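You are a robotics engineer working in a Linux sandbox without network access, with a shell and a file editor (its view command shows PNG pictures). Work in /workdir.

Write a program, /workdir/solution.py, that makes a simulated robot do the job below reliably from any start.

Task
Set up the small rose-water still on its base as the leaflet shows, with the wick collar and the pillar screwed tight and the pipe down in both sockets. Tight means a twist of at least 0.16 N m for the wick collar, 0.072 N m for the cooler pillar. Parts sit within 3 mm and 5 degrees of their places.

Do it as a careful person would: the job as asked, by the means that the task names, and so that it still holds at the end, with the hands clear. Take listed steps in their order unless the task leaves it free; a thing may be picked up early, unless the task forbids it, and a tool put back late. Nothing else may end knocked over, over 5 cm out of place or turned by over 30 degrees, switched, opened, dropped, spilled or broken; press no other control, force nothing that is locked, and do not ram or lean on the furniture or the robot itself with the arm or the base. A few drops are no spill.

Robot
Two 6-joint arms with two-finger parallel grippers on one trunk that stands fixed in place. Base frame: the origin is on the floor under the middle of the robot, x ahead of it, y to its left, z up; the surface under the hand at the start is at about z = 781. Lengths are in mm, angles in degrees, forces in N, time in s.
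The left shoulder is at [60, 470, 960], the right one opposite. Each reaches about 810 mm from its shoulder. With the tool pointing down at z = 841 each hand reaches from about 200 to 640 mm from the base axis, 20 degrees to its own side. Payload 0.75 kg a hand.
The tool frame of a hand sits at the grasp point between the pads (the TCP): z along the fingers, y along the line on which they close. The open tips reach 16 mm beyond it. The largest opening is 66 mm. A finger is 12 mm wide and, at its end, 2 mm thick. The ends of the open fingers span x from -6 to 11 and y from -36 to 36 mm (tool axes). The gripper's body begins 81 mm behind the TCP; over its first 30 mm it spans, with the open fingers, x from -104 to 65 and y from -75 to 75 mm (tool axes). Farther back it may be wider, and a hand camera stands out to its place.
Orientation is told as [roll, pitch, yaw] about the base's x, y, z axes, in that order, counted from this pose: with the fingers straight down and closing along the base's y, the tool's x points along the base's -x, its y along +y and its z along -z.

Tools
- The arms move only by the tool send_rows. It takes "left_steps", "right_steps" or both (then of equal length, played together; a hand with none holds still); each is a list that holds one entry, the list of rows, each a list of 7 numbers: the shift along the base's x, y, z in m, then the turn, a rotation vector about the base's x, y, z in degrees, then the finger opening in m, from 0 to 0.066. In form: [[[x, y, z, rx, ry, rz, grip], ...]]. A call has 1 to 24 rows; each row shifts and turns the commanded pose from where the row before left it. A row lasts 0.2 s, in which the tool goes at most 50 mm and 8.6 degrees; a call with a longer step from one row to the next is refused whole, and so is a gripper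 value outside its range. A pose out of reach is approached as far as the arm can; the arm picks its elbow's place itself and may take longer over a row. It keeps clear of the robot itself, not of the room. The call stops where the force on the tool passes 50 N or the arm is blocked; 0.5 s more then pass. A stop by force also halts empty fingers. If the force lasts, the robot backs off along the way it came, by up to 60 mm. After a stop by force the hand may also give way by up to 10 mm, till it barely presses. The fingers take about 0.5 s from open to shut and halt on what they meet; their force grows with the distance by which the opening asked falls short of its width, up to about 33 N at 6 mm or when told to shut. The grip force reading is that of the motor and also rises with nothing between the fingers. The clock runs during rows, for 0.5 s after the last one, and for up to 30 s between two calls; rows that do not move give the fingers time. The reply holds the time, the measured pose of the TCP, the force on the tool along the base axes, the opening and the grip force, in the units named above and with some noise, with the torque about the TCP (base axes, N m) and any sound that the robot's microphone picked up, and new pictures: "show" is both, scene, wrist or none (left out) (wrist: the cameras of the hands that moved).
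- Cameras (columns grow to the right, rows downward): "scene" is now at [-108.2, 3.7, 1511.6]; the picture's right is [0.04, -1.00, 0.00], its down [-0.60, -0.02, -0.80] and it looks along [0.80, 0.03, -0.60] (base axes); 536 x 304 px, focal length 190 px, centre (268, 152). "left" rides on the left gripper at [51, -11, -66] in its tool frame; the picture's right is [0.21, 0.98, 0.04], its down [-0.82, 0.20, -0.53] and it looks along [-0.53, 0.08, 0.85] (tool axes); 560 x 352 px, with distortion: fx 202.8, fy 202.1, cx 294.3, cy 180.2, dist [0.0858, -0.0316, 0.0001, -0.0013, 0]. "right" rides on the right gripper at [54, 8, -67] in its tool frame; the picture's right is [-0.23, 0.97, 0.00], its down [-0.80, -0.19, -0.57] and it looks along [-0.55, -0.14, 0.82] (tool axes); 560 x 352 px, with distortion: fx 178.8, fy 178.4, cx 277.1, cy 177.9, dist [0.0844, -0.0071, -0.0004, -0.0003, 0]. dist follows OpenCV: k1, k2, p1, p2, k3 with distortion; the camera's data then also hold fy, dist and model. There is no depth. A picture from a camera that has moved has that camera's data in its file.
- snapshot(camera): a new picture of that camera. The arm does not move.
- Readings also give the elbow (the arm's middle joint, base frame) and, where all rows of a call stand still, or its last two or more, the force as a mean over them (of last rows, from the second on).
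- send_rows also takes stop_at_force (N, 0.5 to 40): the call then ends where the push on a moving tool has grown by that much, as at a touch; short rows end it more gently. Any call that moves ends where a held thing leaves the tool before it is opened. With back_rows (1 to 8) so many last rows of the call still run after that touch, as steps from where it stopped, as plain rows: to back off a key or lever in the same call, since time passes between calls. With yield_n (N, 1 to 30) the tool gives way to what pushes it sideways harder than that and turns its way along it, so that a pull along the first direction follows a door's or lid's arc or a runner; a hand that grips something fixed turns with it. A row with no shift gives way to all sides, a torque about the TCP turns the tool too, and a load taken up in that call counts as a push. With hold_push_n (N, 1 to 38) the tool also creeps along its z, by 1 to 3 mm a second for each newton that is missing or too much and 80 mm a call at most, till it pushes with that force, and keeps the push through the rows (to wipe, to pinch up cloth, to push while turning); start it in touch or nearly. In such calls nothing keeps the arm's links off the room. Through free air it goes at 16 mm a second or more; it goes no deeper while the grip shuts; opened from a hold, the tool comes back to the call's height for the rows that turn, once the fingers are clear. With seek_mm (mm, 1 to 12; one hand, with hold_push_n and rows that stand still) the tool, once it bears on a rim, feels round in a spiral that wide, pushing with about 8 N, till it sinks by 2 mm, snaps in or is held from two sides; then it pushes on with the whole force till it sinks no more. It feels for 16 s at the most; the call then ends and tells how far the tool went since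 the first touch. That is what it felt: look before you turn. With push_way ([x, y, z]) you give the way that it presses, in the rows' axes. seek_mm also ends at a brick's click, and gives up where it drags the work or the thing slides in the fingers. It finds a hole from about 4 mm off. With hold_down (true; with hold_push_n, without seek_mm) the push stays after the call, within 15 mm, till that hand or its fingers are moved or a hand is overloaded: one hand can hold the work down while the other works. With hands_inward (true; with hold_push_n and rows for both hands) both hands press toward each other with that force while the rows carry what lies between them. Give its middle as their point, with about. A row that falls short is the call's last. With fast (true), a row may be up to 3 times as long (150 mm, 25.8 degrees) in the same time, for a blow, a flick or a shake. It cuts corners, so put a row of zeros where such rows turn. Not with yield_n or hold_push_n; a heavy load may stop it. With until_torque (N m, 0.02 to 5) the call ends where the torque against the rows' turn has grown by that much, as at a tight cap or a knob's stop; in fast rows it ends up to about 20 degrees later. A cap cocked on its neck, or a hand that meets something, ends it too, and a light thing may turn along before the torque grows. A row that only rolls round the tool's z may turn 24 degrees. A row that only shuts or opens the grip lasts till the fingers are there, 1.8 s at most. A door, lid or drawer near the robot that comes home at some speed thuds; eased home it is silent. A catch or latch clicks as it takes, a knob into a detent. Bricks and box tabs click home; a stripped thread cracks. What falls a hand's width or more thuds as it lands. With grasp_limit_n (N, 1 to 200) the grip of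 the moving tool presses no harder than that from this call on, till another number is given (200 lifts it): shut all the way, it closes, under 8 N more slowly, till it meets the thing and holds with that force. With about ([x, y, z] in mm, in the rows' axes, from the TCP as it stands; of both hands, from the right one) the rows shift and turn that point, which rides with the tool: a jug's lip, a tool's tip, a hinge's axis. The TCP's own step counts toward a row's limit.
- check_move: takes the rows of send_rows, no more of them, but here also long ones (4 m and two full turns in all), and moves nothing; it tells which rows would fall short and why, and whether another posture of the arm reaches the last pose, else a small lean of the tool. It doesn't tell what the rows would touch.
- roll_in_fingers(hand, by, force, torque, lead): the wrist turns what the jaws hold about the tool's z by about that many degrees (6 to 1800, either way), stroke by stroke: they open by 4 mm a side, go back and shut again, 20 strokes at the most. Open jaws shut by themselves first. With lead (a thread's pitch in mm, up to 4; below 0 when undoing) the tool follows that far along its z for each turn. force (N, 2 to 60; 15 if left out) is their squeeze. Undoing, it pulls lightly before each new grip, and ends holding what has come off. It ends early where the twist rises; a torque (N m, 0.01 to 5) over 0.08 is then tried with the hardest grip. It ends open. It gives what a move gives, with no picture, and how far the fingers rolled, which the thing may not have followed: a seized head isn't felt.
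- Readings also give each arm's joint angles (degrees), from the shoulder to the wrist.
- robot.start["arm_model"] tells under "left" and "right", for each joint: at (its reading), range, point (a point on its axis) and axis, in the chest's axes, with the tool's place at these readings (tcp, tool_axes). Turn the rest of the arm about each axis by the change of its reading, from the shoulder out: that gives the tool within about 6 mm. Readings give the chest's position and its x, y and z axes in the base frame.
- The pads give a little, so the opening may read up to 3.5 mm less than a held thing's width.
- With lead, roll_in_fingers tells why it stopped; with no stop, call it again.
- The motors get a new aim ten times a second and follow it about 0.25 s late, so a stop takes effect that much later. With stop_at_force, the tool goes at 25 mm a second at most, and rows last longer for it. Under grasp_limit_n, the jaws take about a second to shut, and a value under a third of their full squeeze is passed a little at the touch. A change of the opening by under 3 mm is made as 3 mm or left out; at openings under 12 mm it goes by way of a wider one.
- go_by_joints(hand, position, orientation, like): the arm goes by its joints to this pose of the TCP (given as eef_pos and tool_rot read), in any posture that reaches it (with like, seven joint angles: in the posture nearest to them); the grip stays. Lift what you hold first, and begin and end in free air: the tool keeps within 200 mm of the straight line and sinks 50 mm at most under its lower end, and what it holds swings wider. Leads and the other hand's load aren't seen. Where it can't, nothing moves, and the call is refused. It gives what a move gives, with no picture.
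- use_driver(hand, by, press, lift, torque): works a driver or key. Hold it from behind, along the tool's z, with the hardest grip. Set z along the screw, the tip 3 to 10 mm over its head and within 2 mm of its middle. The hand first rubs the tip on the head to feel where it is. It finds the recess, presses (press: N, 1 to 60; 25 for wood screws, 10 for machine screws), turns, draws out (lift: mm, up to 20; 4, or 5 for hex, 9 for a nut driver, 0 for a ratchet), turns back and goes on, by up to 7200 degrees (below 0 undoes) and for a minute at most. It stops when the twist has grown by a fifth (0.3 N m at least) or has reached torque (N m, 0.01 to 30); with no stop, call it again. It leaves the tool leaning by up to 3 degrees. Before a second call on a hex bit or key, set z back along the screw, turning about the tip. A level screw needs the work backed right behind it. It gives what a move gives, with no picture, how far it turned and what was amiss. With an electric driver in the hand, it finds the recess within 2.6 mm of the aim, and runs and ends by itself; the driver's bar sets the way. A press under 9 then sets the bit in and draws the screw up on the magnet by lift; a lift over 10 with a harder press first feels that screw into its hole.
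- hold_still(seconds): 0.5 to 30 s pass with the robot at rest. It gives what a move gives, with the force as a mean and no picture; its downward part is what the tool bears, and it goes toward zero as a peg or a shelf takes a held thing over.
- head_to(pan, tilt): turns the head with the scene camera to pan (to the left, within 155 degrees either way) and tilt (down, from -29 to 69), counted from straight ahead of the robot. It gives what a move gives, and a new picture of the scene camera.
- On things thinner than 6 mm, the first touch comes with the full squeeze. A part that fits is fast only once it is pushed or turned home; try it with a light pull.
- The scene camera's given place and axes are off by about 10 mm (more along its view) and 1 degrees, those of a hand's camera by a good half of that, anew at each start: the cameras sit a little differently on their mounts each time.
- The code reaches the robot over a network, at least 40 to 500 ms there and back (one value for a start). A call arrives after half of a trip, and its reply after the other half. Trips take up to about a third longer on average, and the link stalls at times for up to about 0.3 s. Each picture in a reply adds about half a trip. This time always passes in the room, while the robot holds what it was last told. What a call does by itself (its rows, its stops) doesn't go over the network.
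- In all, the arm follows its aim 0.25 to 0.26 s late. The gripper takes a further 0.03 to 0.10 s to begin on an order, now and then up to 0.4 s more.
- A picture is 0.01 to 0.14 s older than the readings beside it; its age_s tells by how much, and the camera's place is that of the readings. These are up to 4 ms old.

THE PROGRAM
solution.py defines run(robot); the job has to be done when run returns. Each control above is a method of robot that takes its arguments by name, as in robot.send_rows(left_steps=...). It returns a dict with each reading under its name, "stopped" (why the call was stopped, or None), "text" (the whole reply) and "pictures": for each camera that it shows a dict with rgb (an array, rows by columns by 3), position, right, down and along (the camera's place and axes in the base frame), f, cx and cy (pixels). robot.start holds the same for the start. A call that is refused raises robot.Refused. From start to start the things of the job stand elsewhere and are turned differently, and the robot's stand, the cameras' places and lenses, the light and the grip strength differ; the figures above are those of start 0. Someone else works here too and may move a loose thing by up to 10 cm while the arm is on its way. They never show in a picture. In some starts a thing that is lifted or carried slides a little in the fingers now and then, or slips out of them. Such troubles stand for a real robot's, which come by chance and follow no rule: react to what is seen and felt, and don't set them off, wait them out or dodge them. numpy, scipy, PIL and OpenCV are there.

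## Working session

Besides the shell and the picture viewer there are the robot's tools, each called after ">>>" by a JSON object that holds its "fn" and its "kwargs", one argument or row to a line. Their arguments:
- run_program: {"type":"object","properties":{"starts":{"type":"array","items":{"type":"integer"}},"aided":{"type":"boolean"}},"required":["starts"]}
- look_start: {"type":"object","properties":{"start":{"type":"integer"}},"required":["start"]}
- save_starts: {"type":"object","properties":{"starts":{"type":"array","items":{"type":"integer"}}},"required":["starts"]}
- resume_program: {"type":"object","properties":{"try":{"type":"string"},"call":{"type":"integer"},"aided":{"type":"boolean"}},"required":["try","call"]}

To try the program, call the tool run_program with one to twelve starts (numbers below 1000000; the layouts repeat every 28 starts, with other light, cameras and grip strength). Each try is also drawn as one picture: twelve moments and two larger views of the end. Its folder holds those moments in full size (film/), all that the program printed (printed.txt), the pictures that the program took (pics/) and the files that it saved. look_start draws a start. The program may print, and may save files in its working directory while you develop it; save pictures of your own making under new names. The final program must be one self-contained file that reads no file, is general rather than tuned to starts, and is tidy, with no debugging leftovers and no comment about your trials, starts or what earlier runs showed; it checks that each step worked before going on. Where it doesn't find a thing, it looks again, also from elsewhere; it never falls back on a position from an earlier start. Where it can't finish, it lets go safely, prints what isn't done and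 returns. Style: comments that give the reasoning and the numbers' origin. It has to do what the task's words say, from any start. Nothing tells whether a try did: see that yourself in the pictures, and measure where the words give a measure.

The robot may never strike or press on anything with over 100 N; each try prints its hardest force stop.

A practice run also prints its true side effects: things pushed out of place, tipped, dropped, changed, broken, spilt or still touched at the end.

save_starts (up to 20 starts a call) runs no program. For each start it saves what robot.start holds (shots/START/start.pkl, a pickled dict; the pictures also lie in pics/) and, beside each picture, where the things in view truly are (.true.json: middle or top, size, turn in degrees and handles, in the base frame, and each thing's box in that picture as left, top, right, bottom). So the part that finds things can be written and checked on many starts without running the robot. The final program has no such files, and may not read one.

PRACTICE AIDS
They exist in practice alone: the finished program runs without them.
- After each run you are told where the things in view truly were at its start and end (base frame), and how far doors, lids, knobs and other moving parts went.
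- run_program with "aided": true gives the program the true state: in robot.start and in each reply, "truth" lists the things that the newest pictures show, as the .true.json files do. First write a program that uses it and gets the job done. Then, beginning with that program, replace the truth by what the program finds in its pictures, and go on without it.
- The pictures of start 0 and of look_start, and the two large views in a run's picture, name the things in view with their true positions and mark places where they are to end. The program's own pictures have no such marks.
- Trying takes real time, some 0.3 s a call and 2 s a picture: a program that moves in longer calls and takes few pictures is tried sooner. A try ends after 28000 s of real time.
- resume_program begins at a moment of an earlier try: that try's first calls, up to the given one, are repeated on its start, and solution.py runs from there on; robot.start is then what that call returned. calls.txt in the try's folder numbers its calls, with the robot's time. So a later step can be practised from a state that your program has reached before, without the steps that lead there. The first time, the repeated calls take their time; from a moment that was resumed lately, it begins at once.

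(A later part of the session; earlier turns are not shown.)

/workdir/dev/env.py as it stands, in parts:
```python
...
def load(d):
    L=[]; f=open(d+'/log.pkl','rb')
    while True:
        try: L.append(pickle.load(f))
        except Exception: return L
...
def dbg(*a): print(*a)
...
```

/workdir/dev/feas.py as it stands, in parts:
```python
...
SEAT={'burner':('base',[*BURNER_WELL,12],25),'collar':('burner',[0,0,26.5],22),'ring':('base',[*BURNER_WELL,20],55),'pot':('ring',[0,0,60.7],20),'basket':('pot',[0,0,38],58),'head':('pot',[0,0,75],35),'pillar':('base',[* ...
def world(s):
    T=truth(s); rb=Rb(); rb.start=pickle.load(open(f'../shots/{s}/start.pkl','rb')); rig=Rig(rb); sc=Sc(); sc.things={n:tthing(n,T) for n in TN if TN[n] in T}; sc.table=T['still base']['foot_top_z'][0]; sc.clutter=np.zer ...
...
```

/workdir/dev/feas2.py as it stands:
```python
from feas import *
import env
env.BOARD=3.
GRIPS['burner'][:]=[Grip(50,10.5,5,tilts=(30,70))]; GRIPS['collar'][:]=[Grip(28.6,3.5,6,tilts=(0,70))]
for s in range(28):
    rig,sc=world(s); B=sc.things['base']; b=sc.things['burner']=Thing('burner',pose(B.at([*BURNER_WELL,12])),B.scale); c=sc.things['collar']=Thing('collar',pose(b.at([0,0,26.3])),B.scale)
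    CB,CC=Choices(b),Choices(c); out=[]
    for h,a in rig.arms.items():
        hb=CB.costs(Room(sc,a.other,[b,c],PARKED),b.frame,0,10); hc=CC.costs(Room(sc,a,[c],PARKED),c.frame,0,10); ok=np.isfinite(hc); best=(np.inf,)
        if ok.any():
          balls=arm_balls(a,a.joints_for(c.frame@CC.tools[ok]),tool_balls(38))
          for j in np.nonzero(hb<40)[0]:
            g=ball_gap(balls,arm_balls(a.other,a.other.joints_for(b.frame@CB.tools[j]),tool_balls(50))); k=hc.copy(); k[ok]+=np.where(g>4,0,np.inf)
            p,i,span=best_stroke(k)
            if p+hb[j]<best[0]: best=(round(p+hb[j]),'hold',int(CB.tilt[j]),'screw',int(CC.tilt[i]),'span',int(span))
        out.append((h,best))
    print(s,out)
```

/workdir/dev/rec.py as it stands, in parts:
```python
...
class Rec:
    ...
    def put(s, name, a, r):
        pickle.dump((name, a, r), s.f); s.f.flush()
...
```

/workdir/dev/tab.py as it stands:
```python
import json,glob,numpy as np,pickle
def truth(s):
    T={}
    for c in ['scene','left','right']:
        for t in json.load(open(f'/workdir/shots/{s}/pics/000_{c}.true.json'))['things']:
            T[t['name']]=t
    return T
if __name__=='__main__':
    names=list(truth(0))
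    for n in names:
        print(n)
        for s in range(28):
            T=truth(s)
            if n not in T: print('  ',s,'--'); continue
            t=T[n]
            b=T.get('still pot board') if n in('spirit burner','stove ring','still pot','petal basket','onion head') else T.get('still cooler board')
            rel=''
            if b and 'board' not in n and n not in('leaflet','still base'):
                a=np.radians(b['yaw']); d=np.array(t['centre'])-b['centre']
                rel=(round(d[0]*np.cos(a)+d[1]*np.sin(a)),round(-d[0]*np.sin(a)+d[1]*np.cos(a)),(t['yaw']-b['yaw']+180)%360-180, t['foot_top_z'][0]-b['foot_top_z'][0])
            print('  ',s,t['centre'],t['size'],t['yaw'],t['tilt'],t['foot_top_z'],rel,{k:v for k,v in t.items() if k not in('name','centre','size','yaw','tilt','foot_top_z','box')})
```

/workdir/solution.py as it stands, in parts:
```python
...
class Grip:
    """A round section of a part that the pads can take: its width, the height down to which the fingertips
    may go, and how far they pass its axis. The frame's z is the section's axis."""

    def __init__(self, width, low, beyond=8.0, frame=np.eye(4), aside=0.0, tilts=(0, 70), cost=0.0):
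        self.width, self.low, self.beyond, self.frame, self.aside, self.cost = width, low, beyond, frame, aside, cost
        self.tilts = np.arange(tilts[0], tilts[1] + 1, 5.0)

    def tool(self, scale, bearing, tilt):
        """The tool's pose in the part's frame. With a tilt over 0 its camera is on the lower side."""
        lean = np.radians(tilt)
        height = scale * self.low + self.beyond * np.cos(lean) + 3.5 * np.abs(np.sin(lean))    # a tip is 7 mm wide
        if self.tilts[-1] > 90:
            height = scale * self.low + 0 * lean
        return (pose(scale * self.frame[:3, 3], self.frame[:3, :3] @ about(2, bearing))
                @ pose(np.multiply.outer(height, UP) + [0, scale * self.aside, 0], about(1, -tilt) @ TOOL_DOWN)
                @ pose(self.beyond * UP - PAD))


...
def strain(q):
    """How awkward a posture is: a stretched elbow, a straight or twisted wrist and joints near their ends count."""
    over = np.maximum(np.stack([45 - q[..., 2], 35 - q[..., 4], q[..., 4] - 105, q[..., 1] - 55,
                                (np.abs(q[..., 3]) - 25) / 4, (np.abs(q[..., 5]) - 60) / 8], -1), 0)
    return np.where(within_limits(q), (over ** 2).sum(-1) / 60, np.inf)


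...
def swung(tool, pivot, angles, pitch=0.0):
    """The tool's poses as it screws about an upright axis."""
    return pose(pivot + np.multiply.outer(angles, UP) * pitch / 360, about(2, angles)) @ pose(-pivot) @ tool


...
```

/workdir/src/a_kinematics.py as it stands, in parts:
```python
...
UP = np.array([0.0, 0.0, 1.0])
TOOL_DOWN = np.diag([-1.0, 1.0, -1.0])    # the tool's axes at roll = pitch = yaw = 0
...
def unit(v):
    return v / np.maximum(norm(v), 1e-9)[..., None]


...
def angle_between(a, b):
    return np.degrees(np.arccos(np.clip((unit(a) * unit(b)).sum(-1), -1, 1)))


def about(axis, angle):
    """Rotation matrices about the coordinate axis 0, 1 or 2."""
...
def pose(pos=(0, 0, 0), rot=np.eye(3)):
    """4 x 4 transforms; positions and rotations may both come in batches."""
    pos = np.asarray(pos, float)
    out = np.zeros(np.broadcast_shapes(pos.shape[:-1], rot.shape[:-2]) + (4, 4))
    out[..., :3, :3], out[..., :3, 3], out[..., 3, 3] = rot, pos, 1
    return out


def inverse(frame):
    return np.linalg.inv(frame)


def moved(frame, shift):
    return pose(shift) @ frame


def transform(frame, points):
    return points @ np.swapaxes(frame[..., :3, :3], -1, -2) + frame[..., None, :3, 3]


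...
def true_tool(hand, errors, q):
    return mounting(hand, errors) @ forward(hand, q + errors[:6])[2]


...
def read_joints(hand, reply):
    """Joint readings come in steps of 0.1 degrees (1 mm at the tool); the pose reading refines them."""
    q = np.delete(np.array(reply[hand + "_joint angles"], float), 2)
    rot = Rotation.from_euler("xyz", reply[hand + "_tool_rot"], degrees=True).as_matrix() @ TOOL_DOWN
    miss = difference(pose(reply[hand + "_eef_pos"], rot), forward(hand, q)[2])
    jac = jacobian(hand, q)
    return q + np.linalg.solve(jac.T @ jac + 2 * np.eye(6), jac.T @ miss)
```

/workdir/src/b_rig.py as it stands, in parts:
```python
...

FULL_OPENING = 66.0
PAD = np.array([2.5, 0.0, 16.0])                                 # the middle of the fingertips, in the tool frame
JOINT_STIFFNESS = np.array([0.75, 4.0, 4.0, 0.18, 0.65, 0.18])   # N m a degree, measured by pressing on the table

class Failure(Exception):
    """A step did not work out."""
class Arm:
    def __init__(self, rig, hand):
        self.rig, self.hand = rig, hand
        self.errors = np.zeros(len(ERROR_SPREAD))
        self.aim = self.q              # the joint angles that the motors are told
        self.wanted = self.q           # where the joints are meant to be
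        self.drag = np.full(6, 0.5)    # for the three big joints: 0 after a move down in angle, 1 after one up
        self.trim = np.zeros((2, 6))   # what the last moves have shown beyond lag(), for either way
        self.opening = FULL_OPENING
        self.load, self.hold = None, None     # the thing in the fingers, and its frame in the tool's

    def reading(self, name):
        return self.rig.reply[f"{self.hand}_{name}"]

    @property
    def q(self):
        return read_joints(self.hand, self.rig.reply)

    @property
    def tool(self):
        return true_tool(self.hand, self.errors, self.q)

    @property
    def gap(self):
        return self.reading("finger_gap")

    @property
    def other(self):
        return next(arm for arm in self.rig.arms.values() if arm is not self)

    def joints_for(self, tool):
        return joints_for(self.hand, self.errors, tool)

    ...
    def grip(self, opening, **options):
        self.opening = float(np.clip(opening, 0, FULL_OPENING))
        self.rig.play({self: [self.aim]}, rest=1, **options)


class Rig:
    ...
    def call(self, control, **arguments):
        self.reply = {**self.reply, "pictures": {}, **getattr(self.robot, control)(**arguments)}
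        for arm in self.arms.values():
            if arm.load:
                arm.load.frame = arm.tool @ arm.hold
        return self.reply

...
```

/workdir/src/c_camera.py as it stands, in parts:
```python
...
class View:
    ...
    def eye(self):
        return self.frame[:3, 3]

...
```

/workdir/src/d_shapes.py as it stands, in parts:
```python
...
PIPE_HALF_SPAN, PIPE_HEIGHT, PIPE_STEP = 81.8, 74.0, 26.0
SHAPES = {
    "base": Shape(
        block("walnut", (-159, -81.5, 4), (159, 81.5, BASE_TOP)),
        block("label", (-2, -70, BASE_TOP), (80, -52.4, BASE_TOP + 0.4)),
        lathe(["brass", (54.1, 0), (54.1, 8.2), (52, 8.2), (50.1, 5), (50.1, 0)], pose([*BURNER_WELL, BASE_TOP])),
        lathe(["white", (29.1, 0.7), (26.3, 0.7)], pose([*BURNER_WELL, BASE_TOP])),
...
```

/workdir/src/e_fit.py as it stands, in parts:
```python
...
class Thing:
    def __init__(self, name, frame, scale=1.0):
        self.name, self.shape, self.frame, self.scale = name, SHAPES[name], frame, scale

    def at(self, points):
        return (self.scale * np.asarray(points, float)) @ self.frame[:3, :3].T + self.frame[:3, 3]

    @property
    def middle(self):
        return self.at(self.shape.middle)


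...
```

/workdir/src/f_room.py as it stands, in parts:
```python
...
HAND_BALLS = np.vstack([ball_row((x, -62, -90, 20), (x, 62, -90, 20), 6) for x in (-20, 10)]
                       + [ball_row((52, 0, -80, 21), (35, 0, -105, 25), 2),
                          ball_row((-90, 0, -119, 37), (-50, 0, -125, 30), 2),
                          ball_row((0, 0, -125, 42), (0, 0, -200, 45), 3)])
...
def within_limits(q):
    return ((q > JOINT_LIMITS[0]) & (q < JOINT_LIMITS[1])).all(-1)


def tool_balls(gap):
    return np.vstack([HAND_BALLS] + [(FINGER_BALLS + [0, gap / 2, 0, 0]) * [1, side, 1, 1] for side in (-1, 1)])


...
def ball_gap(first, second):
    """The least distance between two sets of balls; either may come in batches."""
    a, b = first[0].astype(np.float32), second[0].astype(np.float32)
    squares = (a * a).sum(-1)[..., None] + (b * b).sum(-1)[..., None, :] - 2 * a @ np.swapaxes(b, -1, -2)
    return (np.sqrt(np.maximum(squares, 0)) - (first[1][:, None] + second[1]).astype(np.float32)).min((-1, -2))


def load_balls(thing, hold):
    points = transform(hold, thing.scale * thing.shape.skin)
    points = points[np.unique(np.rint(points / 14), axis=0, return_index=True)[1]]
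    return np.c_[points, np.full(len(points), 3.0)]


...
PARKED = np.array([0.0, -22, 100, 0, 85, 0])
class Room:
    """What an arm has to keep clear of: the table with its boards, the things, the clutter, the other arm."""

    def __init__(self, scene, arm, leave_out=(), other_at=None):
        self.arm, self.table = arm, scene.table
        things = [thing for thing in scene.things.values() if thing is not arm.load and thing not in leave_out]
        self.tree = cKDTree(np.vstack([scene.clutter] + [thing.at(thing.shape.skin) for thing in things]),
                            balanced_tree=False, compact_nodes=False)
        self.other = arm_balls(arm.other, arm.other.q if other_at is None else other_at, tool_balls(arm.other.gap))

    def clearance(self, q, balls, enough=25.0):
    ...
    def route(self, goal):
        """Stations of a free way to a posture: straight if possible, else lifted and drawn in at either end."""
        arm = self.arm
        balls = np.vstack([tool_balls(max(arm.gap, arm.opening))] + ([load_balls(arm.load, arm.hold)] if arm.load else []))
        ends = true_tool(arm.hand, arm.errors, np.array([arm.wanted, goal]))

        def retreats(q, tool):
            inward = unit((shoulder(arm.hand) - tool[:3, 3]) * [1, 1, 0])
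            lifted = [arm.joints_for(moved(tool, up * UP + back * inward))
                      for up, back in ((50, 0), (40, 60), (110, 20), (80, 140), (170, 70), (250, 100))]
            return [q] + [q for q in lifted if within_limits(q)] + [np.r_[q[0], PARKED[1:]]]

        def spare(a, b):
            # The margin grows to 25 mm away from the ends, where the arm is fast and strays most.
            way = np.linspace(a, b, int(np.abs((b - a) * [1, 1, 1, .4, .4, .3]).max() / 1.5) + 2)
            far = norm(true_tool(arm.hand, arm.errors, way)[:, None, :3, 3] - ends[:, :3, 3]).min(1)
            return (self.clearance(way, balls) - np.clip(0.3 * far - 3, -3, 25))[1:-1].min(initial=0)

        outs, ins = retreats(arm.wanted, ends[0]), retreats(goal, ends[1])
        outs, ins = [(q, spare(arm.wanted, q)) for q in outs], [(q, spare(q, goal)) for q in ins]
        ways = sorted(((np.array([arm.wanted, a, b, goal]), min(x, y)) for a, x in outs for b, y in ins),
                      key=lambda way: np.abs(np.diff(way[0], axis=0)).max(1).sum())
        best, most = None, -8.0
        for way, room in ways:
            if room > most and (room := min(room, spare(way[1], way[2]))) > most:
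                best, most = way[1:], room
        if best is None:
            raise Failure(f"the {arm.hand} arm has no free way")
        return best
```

```bash
cd /workdir
python3 - <<'E'
s=open('src/e_fit.py').read()
s=s.replace('''        self.name, self.shape, self.frame, self.scale = name, SHAPES[name], frame, scale

    def at(self, points):
        return (self.scale * np.asarray(points, float)) @ self.frame[:3, :3].T + self.frame[:3, 3]
''','''        self.name, self.shape, self.scale = name, SHAPES[name], scale
        self.carrier, self.local = None, frame

    @property
    def frame(self):
        return self.carrier.frame @ self.local if self.carrier else self.local

    @frame.setter
    def frame(self, frame):
        self.local = inverse(self.carrier.frame) @ frame if self.carrier else frame

    def ride_on(self, carrier):
        """From now on this thing goes where the carrier goes."""
        frame, self.carrier = self.frame, carrier
        self.frame = frame

    def goes_with(self, other):
        return self is other or bool(self.carrier and self.carrier.goes_with(other))

    def at(self, points):
        frame = self.frame
        return (self.scale * np.asarray(points, float)) @ frame[:3, :3].T + frame[:3, 3]
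''')
open('src/e_fit.py','w').write(s)

s=open('src/b_rig.py').read()
s=s.replace('''        self.aim = self.q              # the''','''        self.load, self.hold = None, None     # the thing in the fingers, and its frame in the tool's
        self.update()
        self.aim = self.q              # the''').replace('''FULL_OPENING
        self.load, self.hold = None, None     # the thing in the fingers, and its frame in the tool's
''','''FULL_OPENING
''')
s=s.replace('''    @property
    def q(self):
        return read_joints(self.hand, self.rig.reply)

    @property
    def tool(self):
        return true_tool(self.hand, self.errors, self.q)
''','''    def update(self):
        self.q = read_joints(self.hand, self.rig.reply)
        self.tool = true_tool(self.hand, self.errors, self.q)
        if self.load:
            self.load.frame = self.tool @ self.hold
''').replace('''            if arm.load:
                arm.load.frame = arm.tool @ arm.hold
        return''','''            arm.update()
        return''')
s=s.replace("[0.75, 4.0, 4.0, 0.18, 0.65, 0.18]","[0.75, 4.0, 4.0, 0.5, 0.9, 0.5]")
open('src/b_rig.py','w').write(s)

s=open('src/f_room.py').read()
s=s.replace('''def load_balls(thing, hold):
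    points = transform(hold, thing.scale * thing.shape.skin)
''','''def load_balls(thing, tool):
    points = transform(inverse(tool), thing.at(thing.shape.skin))
''')
s=s.replace('''        things = [thing for thing in scene.things.values() if thing is not arm.load and thing not in leave_out]
''','''        self.carried = [thing for thing in scene.things.values() if thing.goes_with(arm.load)]
        things = [thing for thing in scene.things.values() if thing not in self.carried and not thing.goes_with(taken)]
''').replace("leave_out=(), other_at=None","taken=None, other_at=None")
s=s.replace("+ ([load_balls(arm.load, arm.hold)] if arm.load else []))","+ [load_balls(thing, arm.tool) for thing in self.carried])")
open('src/f_room.py','w').write(s)
E
cat > src/g_plan.py <<'E'
# ======================================================================================
# Planning holds
# ======================================================================================

BEARINGS = np.arange(0.0, 360.0, 10.0)
SLACK = 14.0        # how much wider than a part the fingers open round it
HANDOVER = 14.0     # what passing a part to the other hand costs, in the units of strain()


class Grip:
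    """A round section of a part that the pads can take: its width, the height down to which the fingertips
    may go, and how far they pass its axis. The frame's z is the section's axis."""

    def __init__(self, width, low, beyond=8.0, frame=np.eye(4), aside=0.0, tilts=(0, 70), cost=0.0):
        self.width, self.low, self.beyond, self.frame, self.aside, self.cost = width, low, beyond, frame, aside, cost
        self.tilts = np.outer([1, -1], np.arange(tilts[0], tilts[1] + 1, 5.0)).ravel()

    def tools(self, scale):
        """The tool's poses in the part's frame, for each tilt all the bearings."""
        bearing, tilt = (x.ravel() for x in np.meshgrid(BEARINGS, self.tilts))
        lean = np.radians(np.abs(tilt))
        height = scale * self.low + np.maximum(self.beyond * np.cos(lean) + 3.5 * np.sin(lean), 5)    # tips are 7 wide
        return (pose(scale * self.frame[:3, 3], self.frame[:3, :3] @ about(2, bearing))
                @ pose(np.multiply.outer(height, UP) + [0, scale * self.aside, 0], about(1, -tilt) @ TOOL_DOWN)
                @ pose(self.beyond * UP - PAD))


UPSIDE_DOWN = pose(rot=about(0, 180))
GRIPS = {
    "burner": [Grip(50, 10.5, 8, tilts=(0, 60)), Grip(50, -12, 8, UPSIDE_DOWN), Grip(24, 28, 7, cost=5)],
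    "collar": [Grip(28.6, 2.5, 8, tilts=(0, 60)), Grip(28.6, -11, 8, UPSIDE_DOWN)],
    "ring": [Grip(4, low, 10, frame, side * 46.8, (0, 55))
             for side in (-1, 1) for low, frame in ((51, np.eye(4)), (-17, UPSIDE_DOWN))],
    "pot": [Grip(56, 69.5, 10, tilts=(0, 80))],
    "basket": [Grip(11.2, 47, 8), Grip(41.4, -20, 8, UPSIDE_DOWN, tilts=(50, 90), cost=3)],
    "head": [Grip(21.4, 65.5, 10), Grip(45.4, -8.5, 6, UPSIDE_DOWN, cost=5)],
    "pillar": [Grip(16.6, 100, 12, tilts=(0, 90)), Grip(16.6, 60, 12, tilts=(50, 90))],
    "bottle": [Grip(40, 24, 11, tilts=(0, 90)), Grip(21, 61, 9, cost=4), Grip(40, -20, 11, UPSIDE_DOWN)],
    "funnel": [Grip(41.4, 28, 9, tilts=(0, 90)), Grip(11.8, -14, 8, UPSIDE_DOWN, tilts=(0, 80))],
    "drum": [Grip(21.4, 73, 9), Grip(56, 40, 12, tilts=(0, 90), cost=2)],
    "pipe": [Grip(17.4, along - 5, 10, pose([0, 0, PIPE_HEIGHT], about(1, 90)), tilts=(40, 140), cost=abs(along - 3) / 4)
             for along in (3, -17, 17)],
}
ROUND = set(GRIPS) - {"drum", "pipe"}


def strain(q):
    """How awkward a posture is: a stretched elbow, a straight or twisted wrist and joints near their ends count."""
    over = np.maximum(np.stack([52 - q[..., 2], 35 - q[..., 4], q[..., 4] - 105, q[..., 1] - 55,
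                                (np.abs(q[..., 3]) - 25) / 4, (np.abs(q[..., 5]) - 60) / 8], -1), 0)
    return np.where(within_limits(q), (over ** 2).sum(-1) / 60, np.inf)


def stand_off(tool, distance=55.0, rise=0.5):
    return moved(tool, distance * unit(rise * UP - tool[..., :3, 2]))


def swung(tool, pivot, angles, pitch=0.0):
    """The tool's poses as it screws about an upright axis."""
    return pose(pivot + np.multiply.outer(angles, UP) * pitch / 360, about(2, angles)) @ pose(-pivot) @ tool


def tool_costs(room, tools, widths, lift=0.0, rise=0.5):
    """The cost of each pose of a tool that has to open there, draw back, and go straight up by `lift`."""
    q = room.arm.joints_for(np.stack([tools, moved(tools, lift * UP), stand_off(tools, rise=rise)]))
    # The camera sees what is under a thing only from the lower side of a leaning hand.
    costs = strain(q[:2]).mean(0) + np.where(within_limits(q[2]), 8 * np.maximum(tools[:, 2, 0], 0), np.inf)
    for width in np.unique(widths):
        some = np.nonzero(np.isfinite(costs) & (widths == width))[0]
        if len(some):
            balls = tool_balls(min(width + SLACK, FULL_OPENING))
            body, tips = (room.clearance(q[::2, some], part, 15).min(0)
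                          for part in (balls[balls[:, 2] < -10], balls[balls[:, 2] >= -10]))
            costs[some] += np.where((body > 3) & (tips > 0.5), (15 - body) ** 2 / 12 + np.maximum(5 - tips, 0), np.inf)
    return costs


class Holds:
    """All ways to hold one thing, as flat arrays: the tool's pose in its frame, the width, a cost.
    If a hand has the thing already, that hold comes first."""

    def __init__(self, thing, holder=None):
        self.thing = thing
        kinds = [(grip.tools(thing.scale), grip.width * thing.scale, grip.cost) for grip in GRIPS[thing.name]]
        if holder:
            kinds.insert(0, (swung(inverse(holder.hold), np.zeros(3), BEARINGS), holder.gap, 0.0))
        skin, costs = cKDTree(thing.scale * thing.shape.skin), []
        for tools, width, cost in kinds:
            # The thing may touch the hand nowhere but at the pads.
            balls = tool_balls(width + 6)
            touch = skin.query(transform(tools, balls[:, :3]), distance_upper_bound=50)[0] < balls[:, 3]
            costs.append(np.where(touch.any(1), np.inf, cost + 2 * (1 - tools[:, 2, 2] ** 2)))
        if holder:
            costs[0][:] = 0
        self.tools, self.cost = np.vstack([kind[0] for kind in kinds]), np.concatenate(costs)
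        self.widths = np.concatenate([np.full(len(tools), width) for tools, width, _ in kinds])

    def costs_at(self, room, frame, lift, any_bearing=False):
        costs = tool_costs(room, frame @ self.tools, self.widths, lift)
        return np.repeat(costs.reshape(-1, len(BEARINGS)).min(1), len(BEARINGS)) if any_bearing else costs

    def crowding(self, first, second):
        """What it costs for two hands to have these pairs of holds at once, shut or open."""
        def hand(index):
            balls = np.array([np.vstack([tool_balls(width), tool_balls(width + SLACK)[len(HAND_BALLS):]])
                              for width in self.widths[index]])
            return transform(self.tools[index], balls[..., :3]), balls[0, :, 3]

        costs = np.full(len(first), np.inf)
        apart = angle_between(self.tools[first, :3, 2], self.tools[second, :3, 2])
        for some in np.array_split(np.nonzero(apart > 90)[0], 10):
            if len(some):
                gap = ball_gap(hand(first[some]), hand(second[some]))
                costs[some] = np.where(gap > 4, np.maximum(14 - gap, 0) + np.maximum(120 - apart[some], 0) / 6, np.inf)
        return costs

    def chain(self, take, put, rng):
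        """The cheapest sequence of (arm, hold) from taking the thing to putting it, with up to two handovers.
        `take` and `put` give each arm's cost for each hold."""
        best, lowest = None, np.inf
        for count in (1, 2, 3):
            for arm in take:
                arms = [arm, arm.other, arm][:count]
                costs = np.tile(self.cost, (count, 1))
                costs[0] += take[arm]
                costs[-1] += put[arms[-1]] + (count - 1) * HANDOVER
                if costs.min(1).sum() >= lowest or any(arm.load not in (None, self.thing) for arm in arms):
                    continue
                odds = np.exp((costs.min(1, keepdims=True) - costs) / 3)
                tries = np.array([rng.choice(len(row), 4000, p=row / row.sum()) for row in odds])
                totals = np.take_along_axis(costs, tries, 1).sum(0)
                for first, second in zip(tries, tries[1:]):
                    alive = np.isfinite(totals)
                    totals[alive] += self.crowding(first[alive], second[alive])
                if totals.min() < lowest:
                    best, lowest = list(zip(arms, tries[:, totals.argmin()])), totals.min()
        if best is None:
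            raise Failure(f"no hand can bring the {self.thing.name} to its place")
        dbg(self.thing.name, round(lowest, 1), [(a.hand, round(self.widths[i]), round(angle_between(self.tools[i][:3, 2], -UP))) for a, i in best])
        return best


def meeting_place(scene, giver, given, wanted, width, lean, rng):
    """A frame in the air for a thing, leaning by `lean` at the most, in which the giver's tool can have the pose
    `given` on it and the other arm's all the poses `wanted`. It is low and over the table, in case of a slip."""
    count = 8000
    spots = rng.uniform([scene.front, -130, scene.table + 70], [scene.front + 130, 130, scene.table + 330], (count, 3))
    tilts = np.degrees(np.arccos(rng.uniform(np.cos(np.radians(lean)), 1, count)))
    rots = about(2, rng.uniform(0, 360, count)) @ about(1, tilts) @ about(2, rng.uniform(0, 360, count))
    frames = pose(spots, rots) @ pose(-given[:3, 3])
    pairs = [(giver, given)] + [(giver.other, tool) for tool in wanted]
    costs = (spots[:, 2] - scene.table) / 60 + tilts / 60
    some = np.argsort(costs + sum(strain(arm.joints_for(frames @ tool)) for arm, tool in pairs))[:400]
    frames, costs = frames[some], costs[some]
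    for arm, tool in pairs:
        room = Room(scene, arm, giver.load, PARKED)
        costs += tool_costs(room, frames @ tool, width, rise=0)
        alive = np.isfinite(costs)
        balls = np.vstack([tool_balls(width), load_balls(giver.load, giver.load.frame @ tool)])
        if alive.any():
            costs[alive] += 40 - room.clearance(arm.joints_for(frames[alive] @ tool), balls, 40)
    if not np.isfinite(costs).any():
        raise Failure("the hands can meet nowhere")
    dbg("  meet", costs.min().round(1), spots[some][costs.argmin()].round(), tilts[some][costs.argmin()].round())
    return frames[costs.argmin()]
E
cat > dev/feas3.py <<'E'
from feas import *
import env
rng=np.random.default_rng(0)
for s in map(int,sys.argv[1:]):
    rig,sc=world(s); out=[]; t0=time.time(); sc.front=min(t.middle[0] for t in sc.things.values())+20
    env.dbg=lambda *a: out.append(f'M{a[1]:.0f}' if 'meet' in a[0] else f'| {a[0][:3]} {a[1]:.0f} '+'>'.join(f'{h[0]}{w}/{t}' for h,w,t in a[2]))
    for n,(p,at,lift) in SEAT.items():
        seat=pose(sc.things[p].at(at),sc.things['base'].frame[:3,:3])
        if n not in sc.things: sc.things[n]=Thing(n,seat,sc.things['base'].scale); out.append('| ?'); continue
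        t=sc.things[n]
        if n!='collar':
          C=Holds(t); R={a:Room(sc,a,t,PARKED) for a in rig.arms.values()}
          try:
            ch=C.chain({a:C.costs_at(r,t.frame,30) for a,r in R.items()},{a:C.costs_at(r,seat,lift,n in ROUND) for a,r in R.items()},rng)
            for (a,i),(b,j) in zip(ch,ch[1:]):
                a.load=t; meeting_place(sc,a,C.tools[i],[C.tools[j]],C.widths[j],180 if n in('funnel','pipe','pillar') else 30,rng); a.load=None
            if len(ch)==1 and float(out[-1].split()[2])<12: out.pop()
          except Failure as e: out.append('| '+str(e))
          for a in R: a.load=None
        t.frame=seat
    print(f'{s:2d}',' '.join(out),round(time.time()-t0),'s',flush=True)
E
cd dev; (python3 feas3.py 0 1 2 3 4 5 6 > /tmp/a.txt 2>&1 &  python3 feas3.py 9 10 16 17 18 21 24 > /tmp/b.txt 2>&1; wait); cat /tmp/a.txt /tmp/b.txt
```

```text
 0  5 s
 1 | no hand can bring the funnel to its place 6 s
 2 | no hand can bring the burner to its place | no hand can bring the ring to its place | pot 12 r55/70 | bas 23 r11/65 | hea 18 r21/70 | pil 33 l16/35>r16/70 M6 | bot 33 l39/60>r21/50 M5 5 s
 3  6 s
 4 | pil 23 l16/40>r16/75 M8 | no hand can bring the bottle to its place | no hand can bring the funnel to its place | dru 34 l21/25>r55/90 M6 7 s
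 5  5 s
 6  5 s
 9  5 s
10 | fun 14 r12/180>l42/15 M16 | pip 18 r18/71 7 s
16 | bur 20 r24/50 | no hand can bring the ring to its place | bas 14 r11/60 | pil 16 l17/70 | fun 16 r12/180>l42/55 M23 | dru 26 l22/50>r57/65 M5 6 s
17 | ? | pil 22 l17/40>r17/75 M7 | no hand can bring the funnel to its place | dru 26 l22/40>r57/80 M7 6 s
18 | bot 35 r40/55>l21/65 M7 | fun 13 r42/80 | dru 33 r56/50>l21/60 M5 | pip 30 r17/30>l17/90 M12 7 s
21 | pil 23 l17/40>r17/75 M7 | bot 37 l42/45>r22/60 M5 | no hand can bring the funnel to its place | dru 37 l58/45>r22/60 M5 | pip 30 l18/71>r18/45 M7 8 s
24 | dru 25 l22/30>r57/90 M7 6 s
```

```bash
cd /workdir/dev; cat > dbg3.py <<'E'
from feas import *
rng=np.random.default_rng(0)
for a in sys.argv[1:]:
    s,nn=a.split(':'); rig,sc=world(int(s))
    for n,(p,at,lift) in SEAT.items():
        seat=pose(sc.things[p].at(at),sc.things['base'].frame[:3,:3])
        if n not in sc.things: sc.things[n]=Thing(n,seat,sc.things['base'].scale)
        t=sc.things[n]
        if n==nn: break
        t.frame=seat
    C=Holds(t); R={a:Room(sc,a,t,PARKED) for a in rig.arms.values()}; print(s,n)
    cols=[C.cost]+[C.costs_at(r,t.frame,30) for r in R.values()]+[C.costs_at(r,seat,lift) for r in R.values()]
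    M=np.array([c.reshape(-1,36).min(1) for c in cols]); k=0
    for g in GRIPS[n]:
        m=M[:,k:k+len(g.tilts)]; k+=len(g.tilts)
        print('  ',g.width,g.low,*[f'{nm}:{g.tilts[r<30].min(initial=999):.0f}..{g.tilts[r<30].max(initial=-999):.0f}({r.min():.0f})' for nm,r in zip(('own','takeL','takeR','putL','putR'),m) if r.min()<99])
    ok=np.nonzero(np.isfinite(C.cost))[0]; i,j=rng.choice(ok,(2,20000)); c=C.crowding(i,j); ap=angle_between(C.tools[i,:3,2],C.tools[j,:3,2])
    print('   ok share by angle',[(lo,round(np.isfinite(c[(ap>lo)&(ap<lo+10)]).mean(),2)) for lo in range(90,170,10)])
E
python3 dbg3.py 1:funnel 4:funnel 2:burner 16:ring 4:bottle 2>&1 | sed 's/np.float64//g'
```

```text
/workdir/dev/dbg3.py:18: RuntimeWarning: Mean of empty slice.
  print('   ok share by angle',[(lo,round(np.isfinite(c[(ap>lo)&(ap<lo+10)]).mean(),2)) for lo in range(90,170,10)])
numpy/_core/_methods.py:144: RuntimeWarning: invalid value encountered in scalar divide
  ret = ret.dtype.type(ret / rcount)
1 funnel
   41.4 28 own:-90..90(0) putR:-65..90(0)
   11.8 -14 own:-80..80(0) takeR:-40..50(0)
   ok share by angle [(90, (0.58)), (100, (0.73)), (110, (0.77)), (120, (0.88)), (130, (0.89)), (140, (0.93)), (150, (0.96)), (160, (0.98))]
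4 funnel
   41.4 28 own:-90..90(0) putR:-65..90(0)
   11.8 -14 own:-80..80(0) takeR:-40..50(0)
   ok share by angle [(90, (0.58)), (100, (0.72)), (110, (0.79)), (120, (0.87)), (130, (0.89)), (140, (0.94)), (150, (0.96)), (160, (0.98))]
2 burner
   50 10.5 own:-60..60(0) takeR:-35..35(0) putL:-40..50(2)
   50 -12 own:-70..70(0)
   24 28 own:-70..70(5) takeR:-50..65(0) putL:-45..55(0)
   ok share by angle [(90, (0.46)), (100, (0.67)), (110, (0.84)), (120, (0.84)), (130, (0.88)), (140, (0.86)), (150, (0.82)), (160, (0.79))]
16 ring
   4 51 own:-40..40(0) takeR:-55..55(0) putL:-55..55(0) putR:-55..55(1)
   4 -17 own:-40..40(0)
   4 51 own:-40..40(0) takeR:-55..55(0) putL:-55..55(0) putR:-55..55(1)
   4 -17 own:-40..40(0)
   ok share by angle [(90, (nan)), (100, (1.0)), (110, (1.0)), (120, (1.0)), (130, (1.0)), (140, (1.0)), (150, (1.0)), (160, (1.0))]
4 bottle
   40 24 own:-90..90(0) takeL:-50..60(0) putR:-45..55(1)
   21 61 own:-70..70(4) takeL:-60..70(0) putR:-55..70(0)
   40 -20 own:-70..70(0)
   ok share by angle [(90, (0.6)), (100, (0.7)), (110, (0.85)), (120, (0.88)), (130, (0.91)), (140, (0.94)), (150, (0.95)), (160, (0.97))]
```

```bash
cd /workdir/dev; cat >> dbg3.py <<'E'
    take={a:C.costs_at(r,t.frame,30) for a,r in R.items()}; put={a:C.costs_at(r,seat,lift,n in ROUND) for a,r in R.items()}
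    print([np.isnan(x).sum() for x in [*take.values(),*put.values(),C.cost]],[(x+C.cost).min() for x in [*take.values(),*put.values()]])
    try: C.chain(take,put,rng)
    except Failure as e: print(e)
E
python3 dbg3.py 1:funnel 4:bottle 2>&1 | sed 's/np.float64//g'
```

```text
1 funnel
   41.4 28 own:-90..90(0) putR:-65..90(0)
   11.8 -14 own:-80..80(0) takeR:-40..50(0)
   ok share by angle [(90, (0.58)), (100, (0.73)), (110, (0.77)), (120, (0.88)), (130, (0.89)), (140, (0.93)), (150, (0.96)), (160, (0.98))]
[np.int64(0), np.int64(0), np.int64(0), np.int64(0), np.int64(0)] [(inf), (0.0), (inf), (0.13397459621556118)]
no hand can bring the funnel to its place
4 bottle
   40 24 own:-90..90(0) takeL:-50..60(0) putR:-45..55(1)
   21 61 own:-70..70(4) takeL:-60..70(0) putR:-55..70(0)
   40 -20 own:-70..70(0)
   ok share by angle [(90, (0.59)), (100, (0.71)), (110, (0.84)), (120, (0.89)), (130, (0.91)), (140, (0.94)), (150, (0.97)), (160, (0.98))]
[np.int64(0), np.int64(0), np.int64(0), np.int64(0), np.int64(0)] [(0.0), (inf), (inf), (0.7504674862863665)]
bottle 42.3 [('left', 39, 45), ('right', 21, 55)]
```

```bash
cd /workdir; python3 - <<'E'
s=open('src/g_plan.py').read()
a=s.index('    def crowding'); b=s.index('    def chain')
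s=s[:a]+'''    def hand_balls(self, index):
        """The hand at these holds, with its fingers both shut and open."""
        widths, kind = np.unique(self.widths[index], return_inverse=True)
        balls = np.array([np.vstack([tool_balls(width), tool_balls(width + SLACK)[len(HAND_BALLS):]]) for width in widths])
        return transform(self.tools[index], balls[kind, :, :3]), balls[0, :, 3]

'''+s[b:]
a=s.index('                odds = np.exp'); b=s.index('        if best is None')
s=s[:a]+'''                odds = np.exp((costs.min(1, keepdims=True) - costs) / 8)
                tries = np.array([rng.choice(len(row), 150000, p=row / row.sum()) for row in odds])
                apart = angle_between(self.tools[tries[1:], :3, 2], self.tools[tries[:-1], :3, 2])
                totals = np.take_along_axis(costs, tries, 1).sum(0) + np.maximum(120 - apart, 0).sum(0) / 4
                for some in np.split(np.argsort(totals + rng.normal(0, 3, len(totals)))[:2000], 10):
                    for first, second in zip(tries[:, some], tries[1:, some]):
                        gap = ball_gap(self.hand_balls(first), self.hand_balls(second))
                        totals[some] += np.where(gap > 4, np.maximum(14 - gap, 0), np.inf)
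                    if totals[some].min() < lowest:
                        best, lowest = list(zip(arms, tries[:, some[totals[some].argmin()]])), totals[some].min()
'''+s[b:]
s=s.replace('''[Grip(4, low, 10, frame, side * 46.8, (0, 55))
             for side in (-1, 1) for low, frame in ((51, np.eye(4)), (-17, UPSIDE_DOWN))]''','''[Grip(4, low, 10, frame, side * 46.8, (0, 60), cost)
             for side in (-1, 1) for low, frame, cost in ((51, np.eye(4), 0), (57, np.eye(4), 3), (-15, UPSIDE_DOWN, 0))]''')
s=s.replace("def __init__(self, width, low, beyond=8.0, frame=np.eye(4), aside=0.0, tilts=(0, 70), cost=0.0)","def __init__(self, width, low, beyond, frame=np.eye(4), aside=0.0, tilts=(0, 70), cost=0.0)")
open('src/g_plan.py','w').write(s)
E
cd dev; (python3 feas3.py 1 2 4 7 8 11 12 13 14 15 > /tmp/a.txt 2>&1 &  python3 feas3.py 16 17 18 19 20 21 22 23 25 26 27 > /tmp/b.txt 2>&1; wait); cat /tmp/a.txt /tmp/b.txt
```

```text
 1 | fun 51 r11/165>l40/85>r40/15 M7 M10 7 s
 2 | no hand can bring the burner to its place | rin 26 r4/40>l4/40 M3 | pot 12 r55/70 | bas 23 r11/65 | hea 18 r21/70 | pil 32 l16/45>r16/70 M6 | bot 32 l39/60>r21/60 M5 7 s
 4 | pil 22 l16/45>r16/75 M7 | bot 35 l39/55>r21/65 M6 | fun 47 r12/155>l41/90>r41/5 M15 M11 | dru 27 l21/25>r55/85 M6 10 s
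 7  6 s
 8 | fun 15 r12/180>l41/35 M17 8 s
11  7 s
12 | no hand can bring the funnel to its place 6 s
13 | pip 25 r18/71 6 s
14 | fun 14 r12/180>l40/30 M19 | pip 14 r17/61 7 s
15  6 s
16 | bur 20 r24/50 | bas 14 r11/60 | pil 16 l17/70 | fun 16 r12/180>l42/55 M21 | dru 24 l22/40>r57/80 M6 7 s
17 | ? | pil 22 l17/50>r17/70 M7 | no hand can bring the funnel to its place | dru 24 l22/30>r57/90 M7 7 s
18 | bot 32 r40/60>l21/55 M6 | fun 13 r42/80 | dru 26 r21/40>l56/80 M8 | pip 33 r17/62>l17/51 M16 9 s
19  6 s
20 | pip 12 r17/64 6 s
21 | pil 22 l17/50>r17/70 M8 | bot 30 l42/60>r22/60 M6 | fun 46 r12/165>l43/90>r43/0 M7 M10 | dru 26 l22/35>r58/90 M7 | pip 29 l18/69>r18/53 M6 10 s
22 | no hand can bring the funnel to its place 6 s
23  6 s
25  6 s
26 | fun 28 r12/170>l40/70 M14 6 s
27  6 s
```

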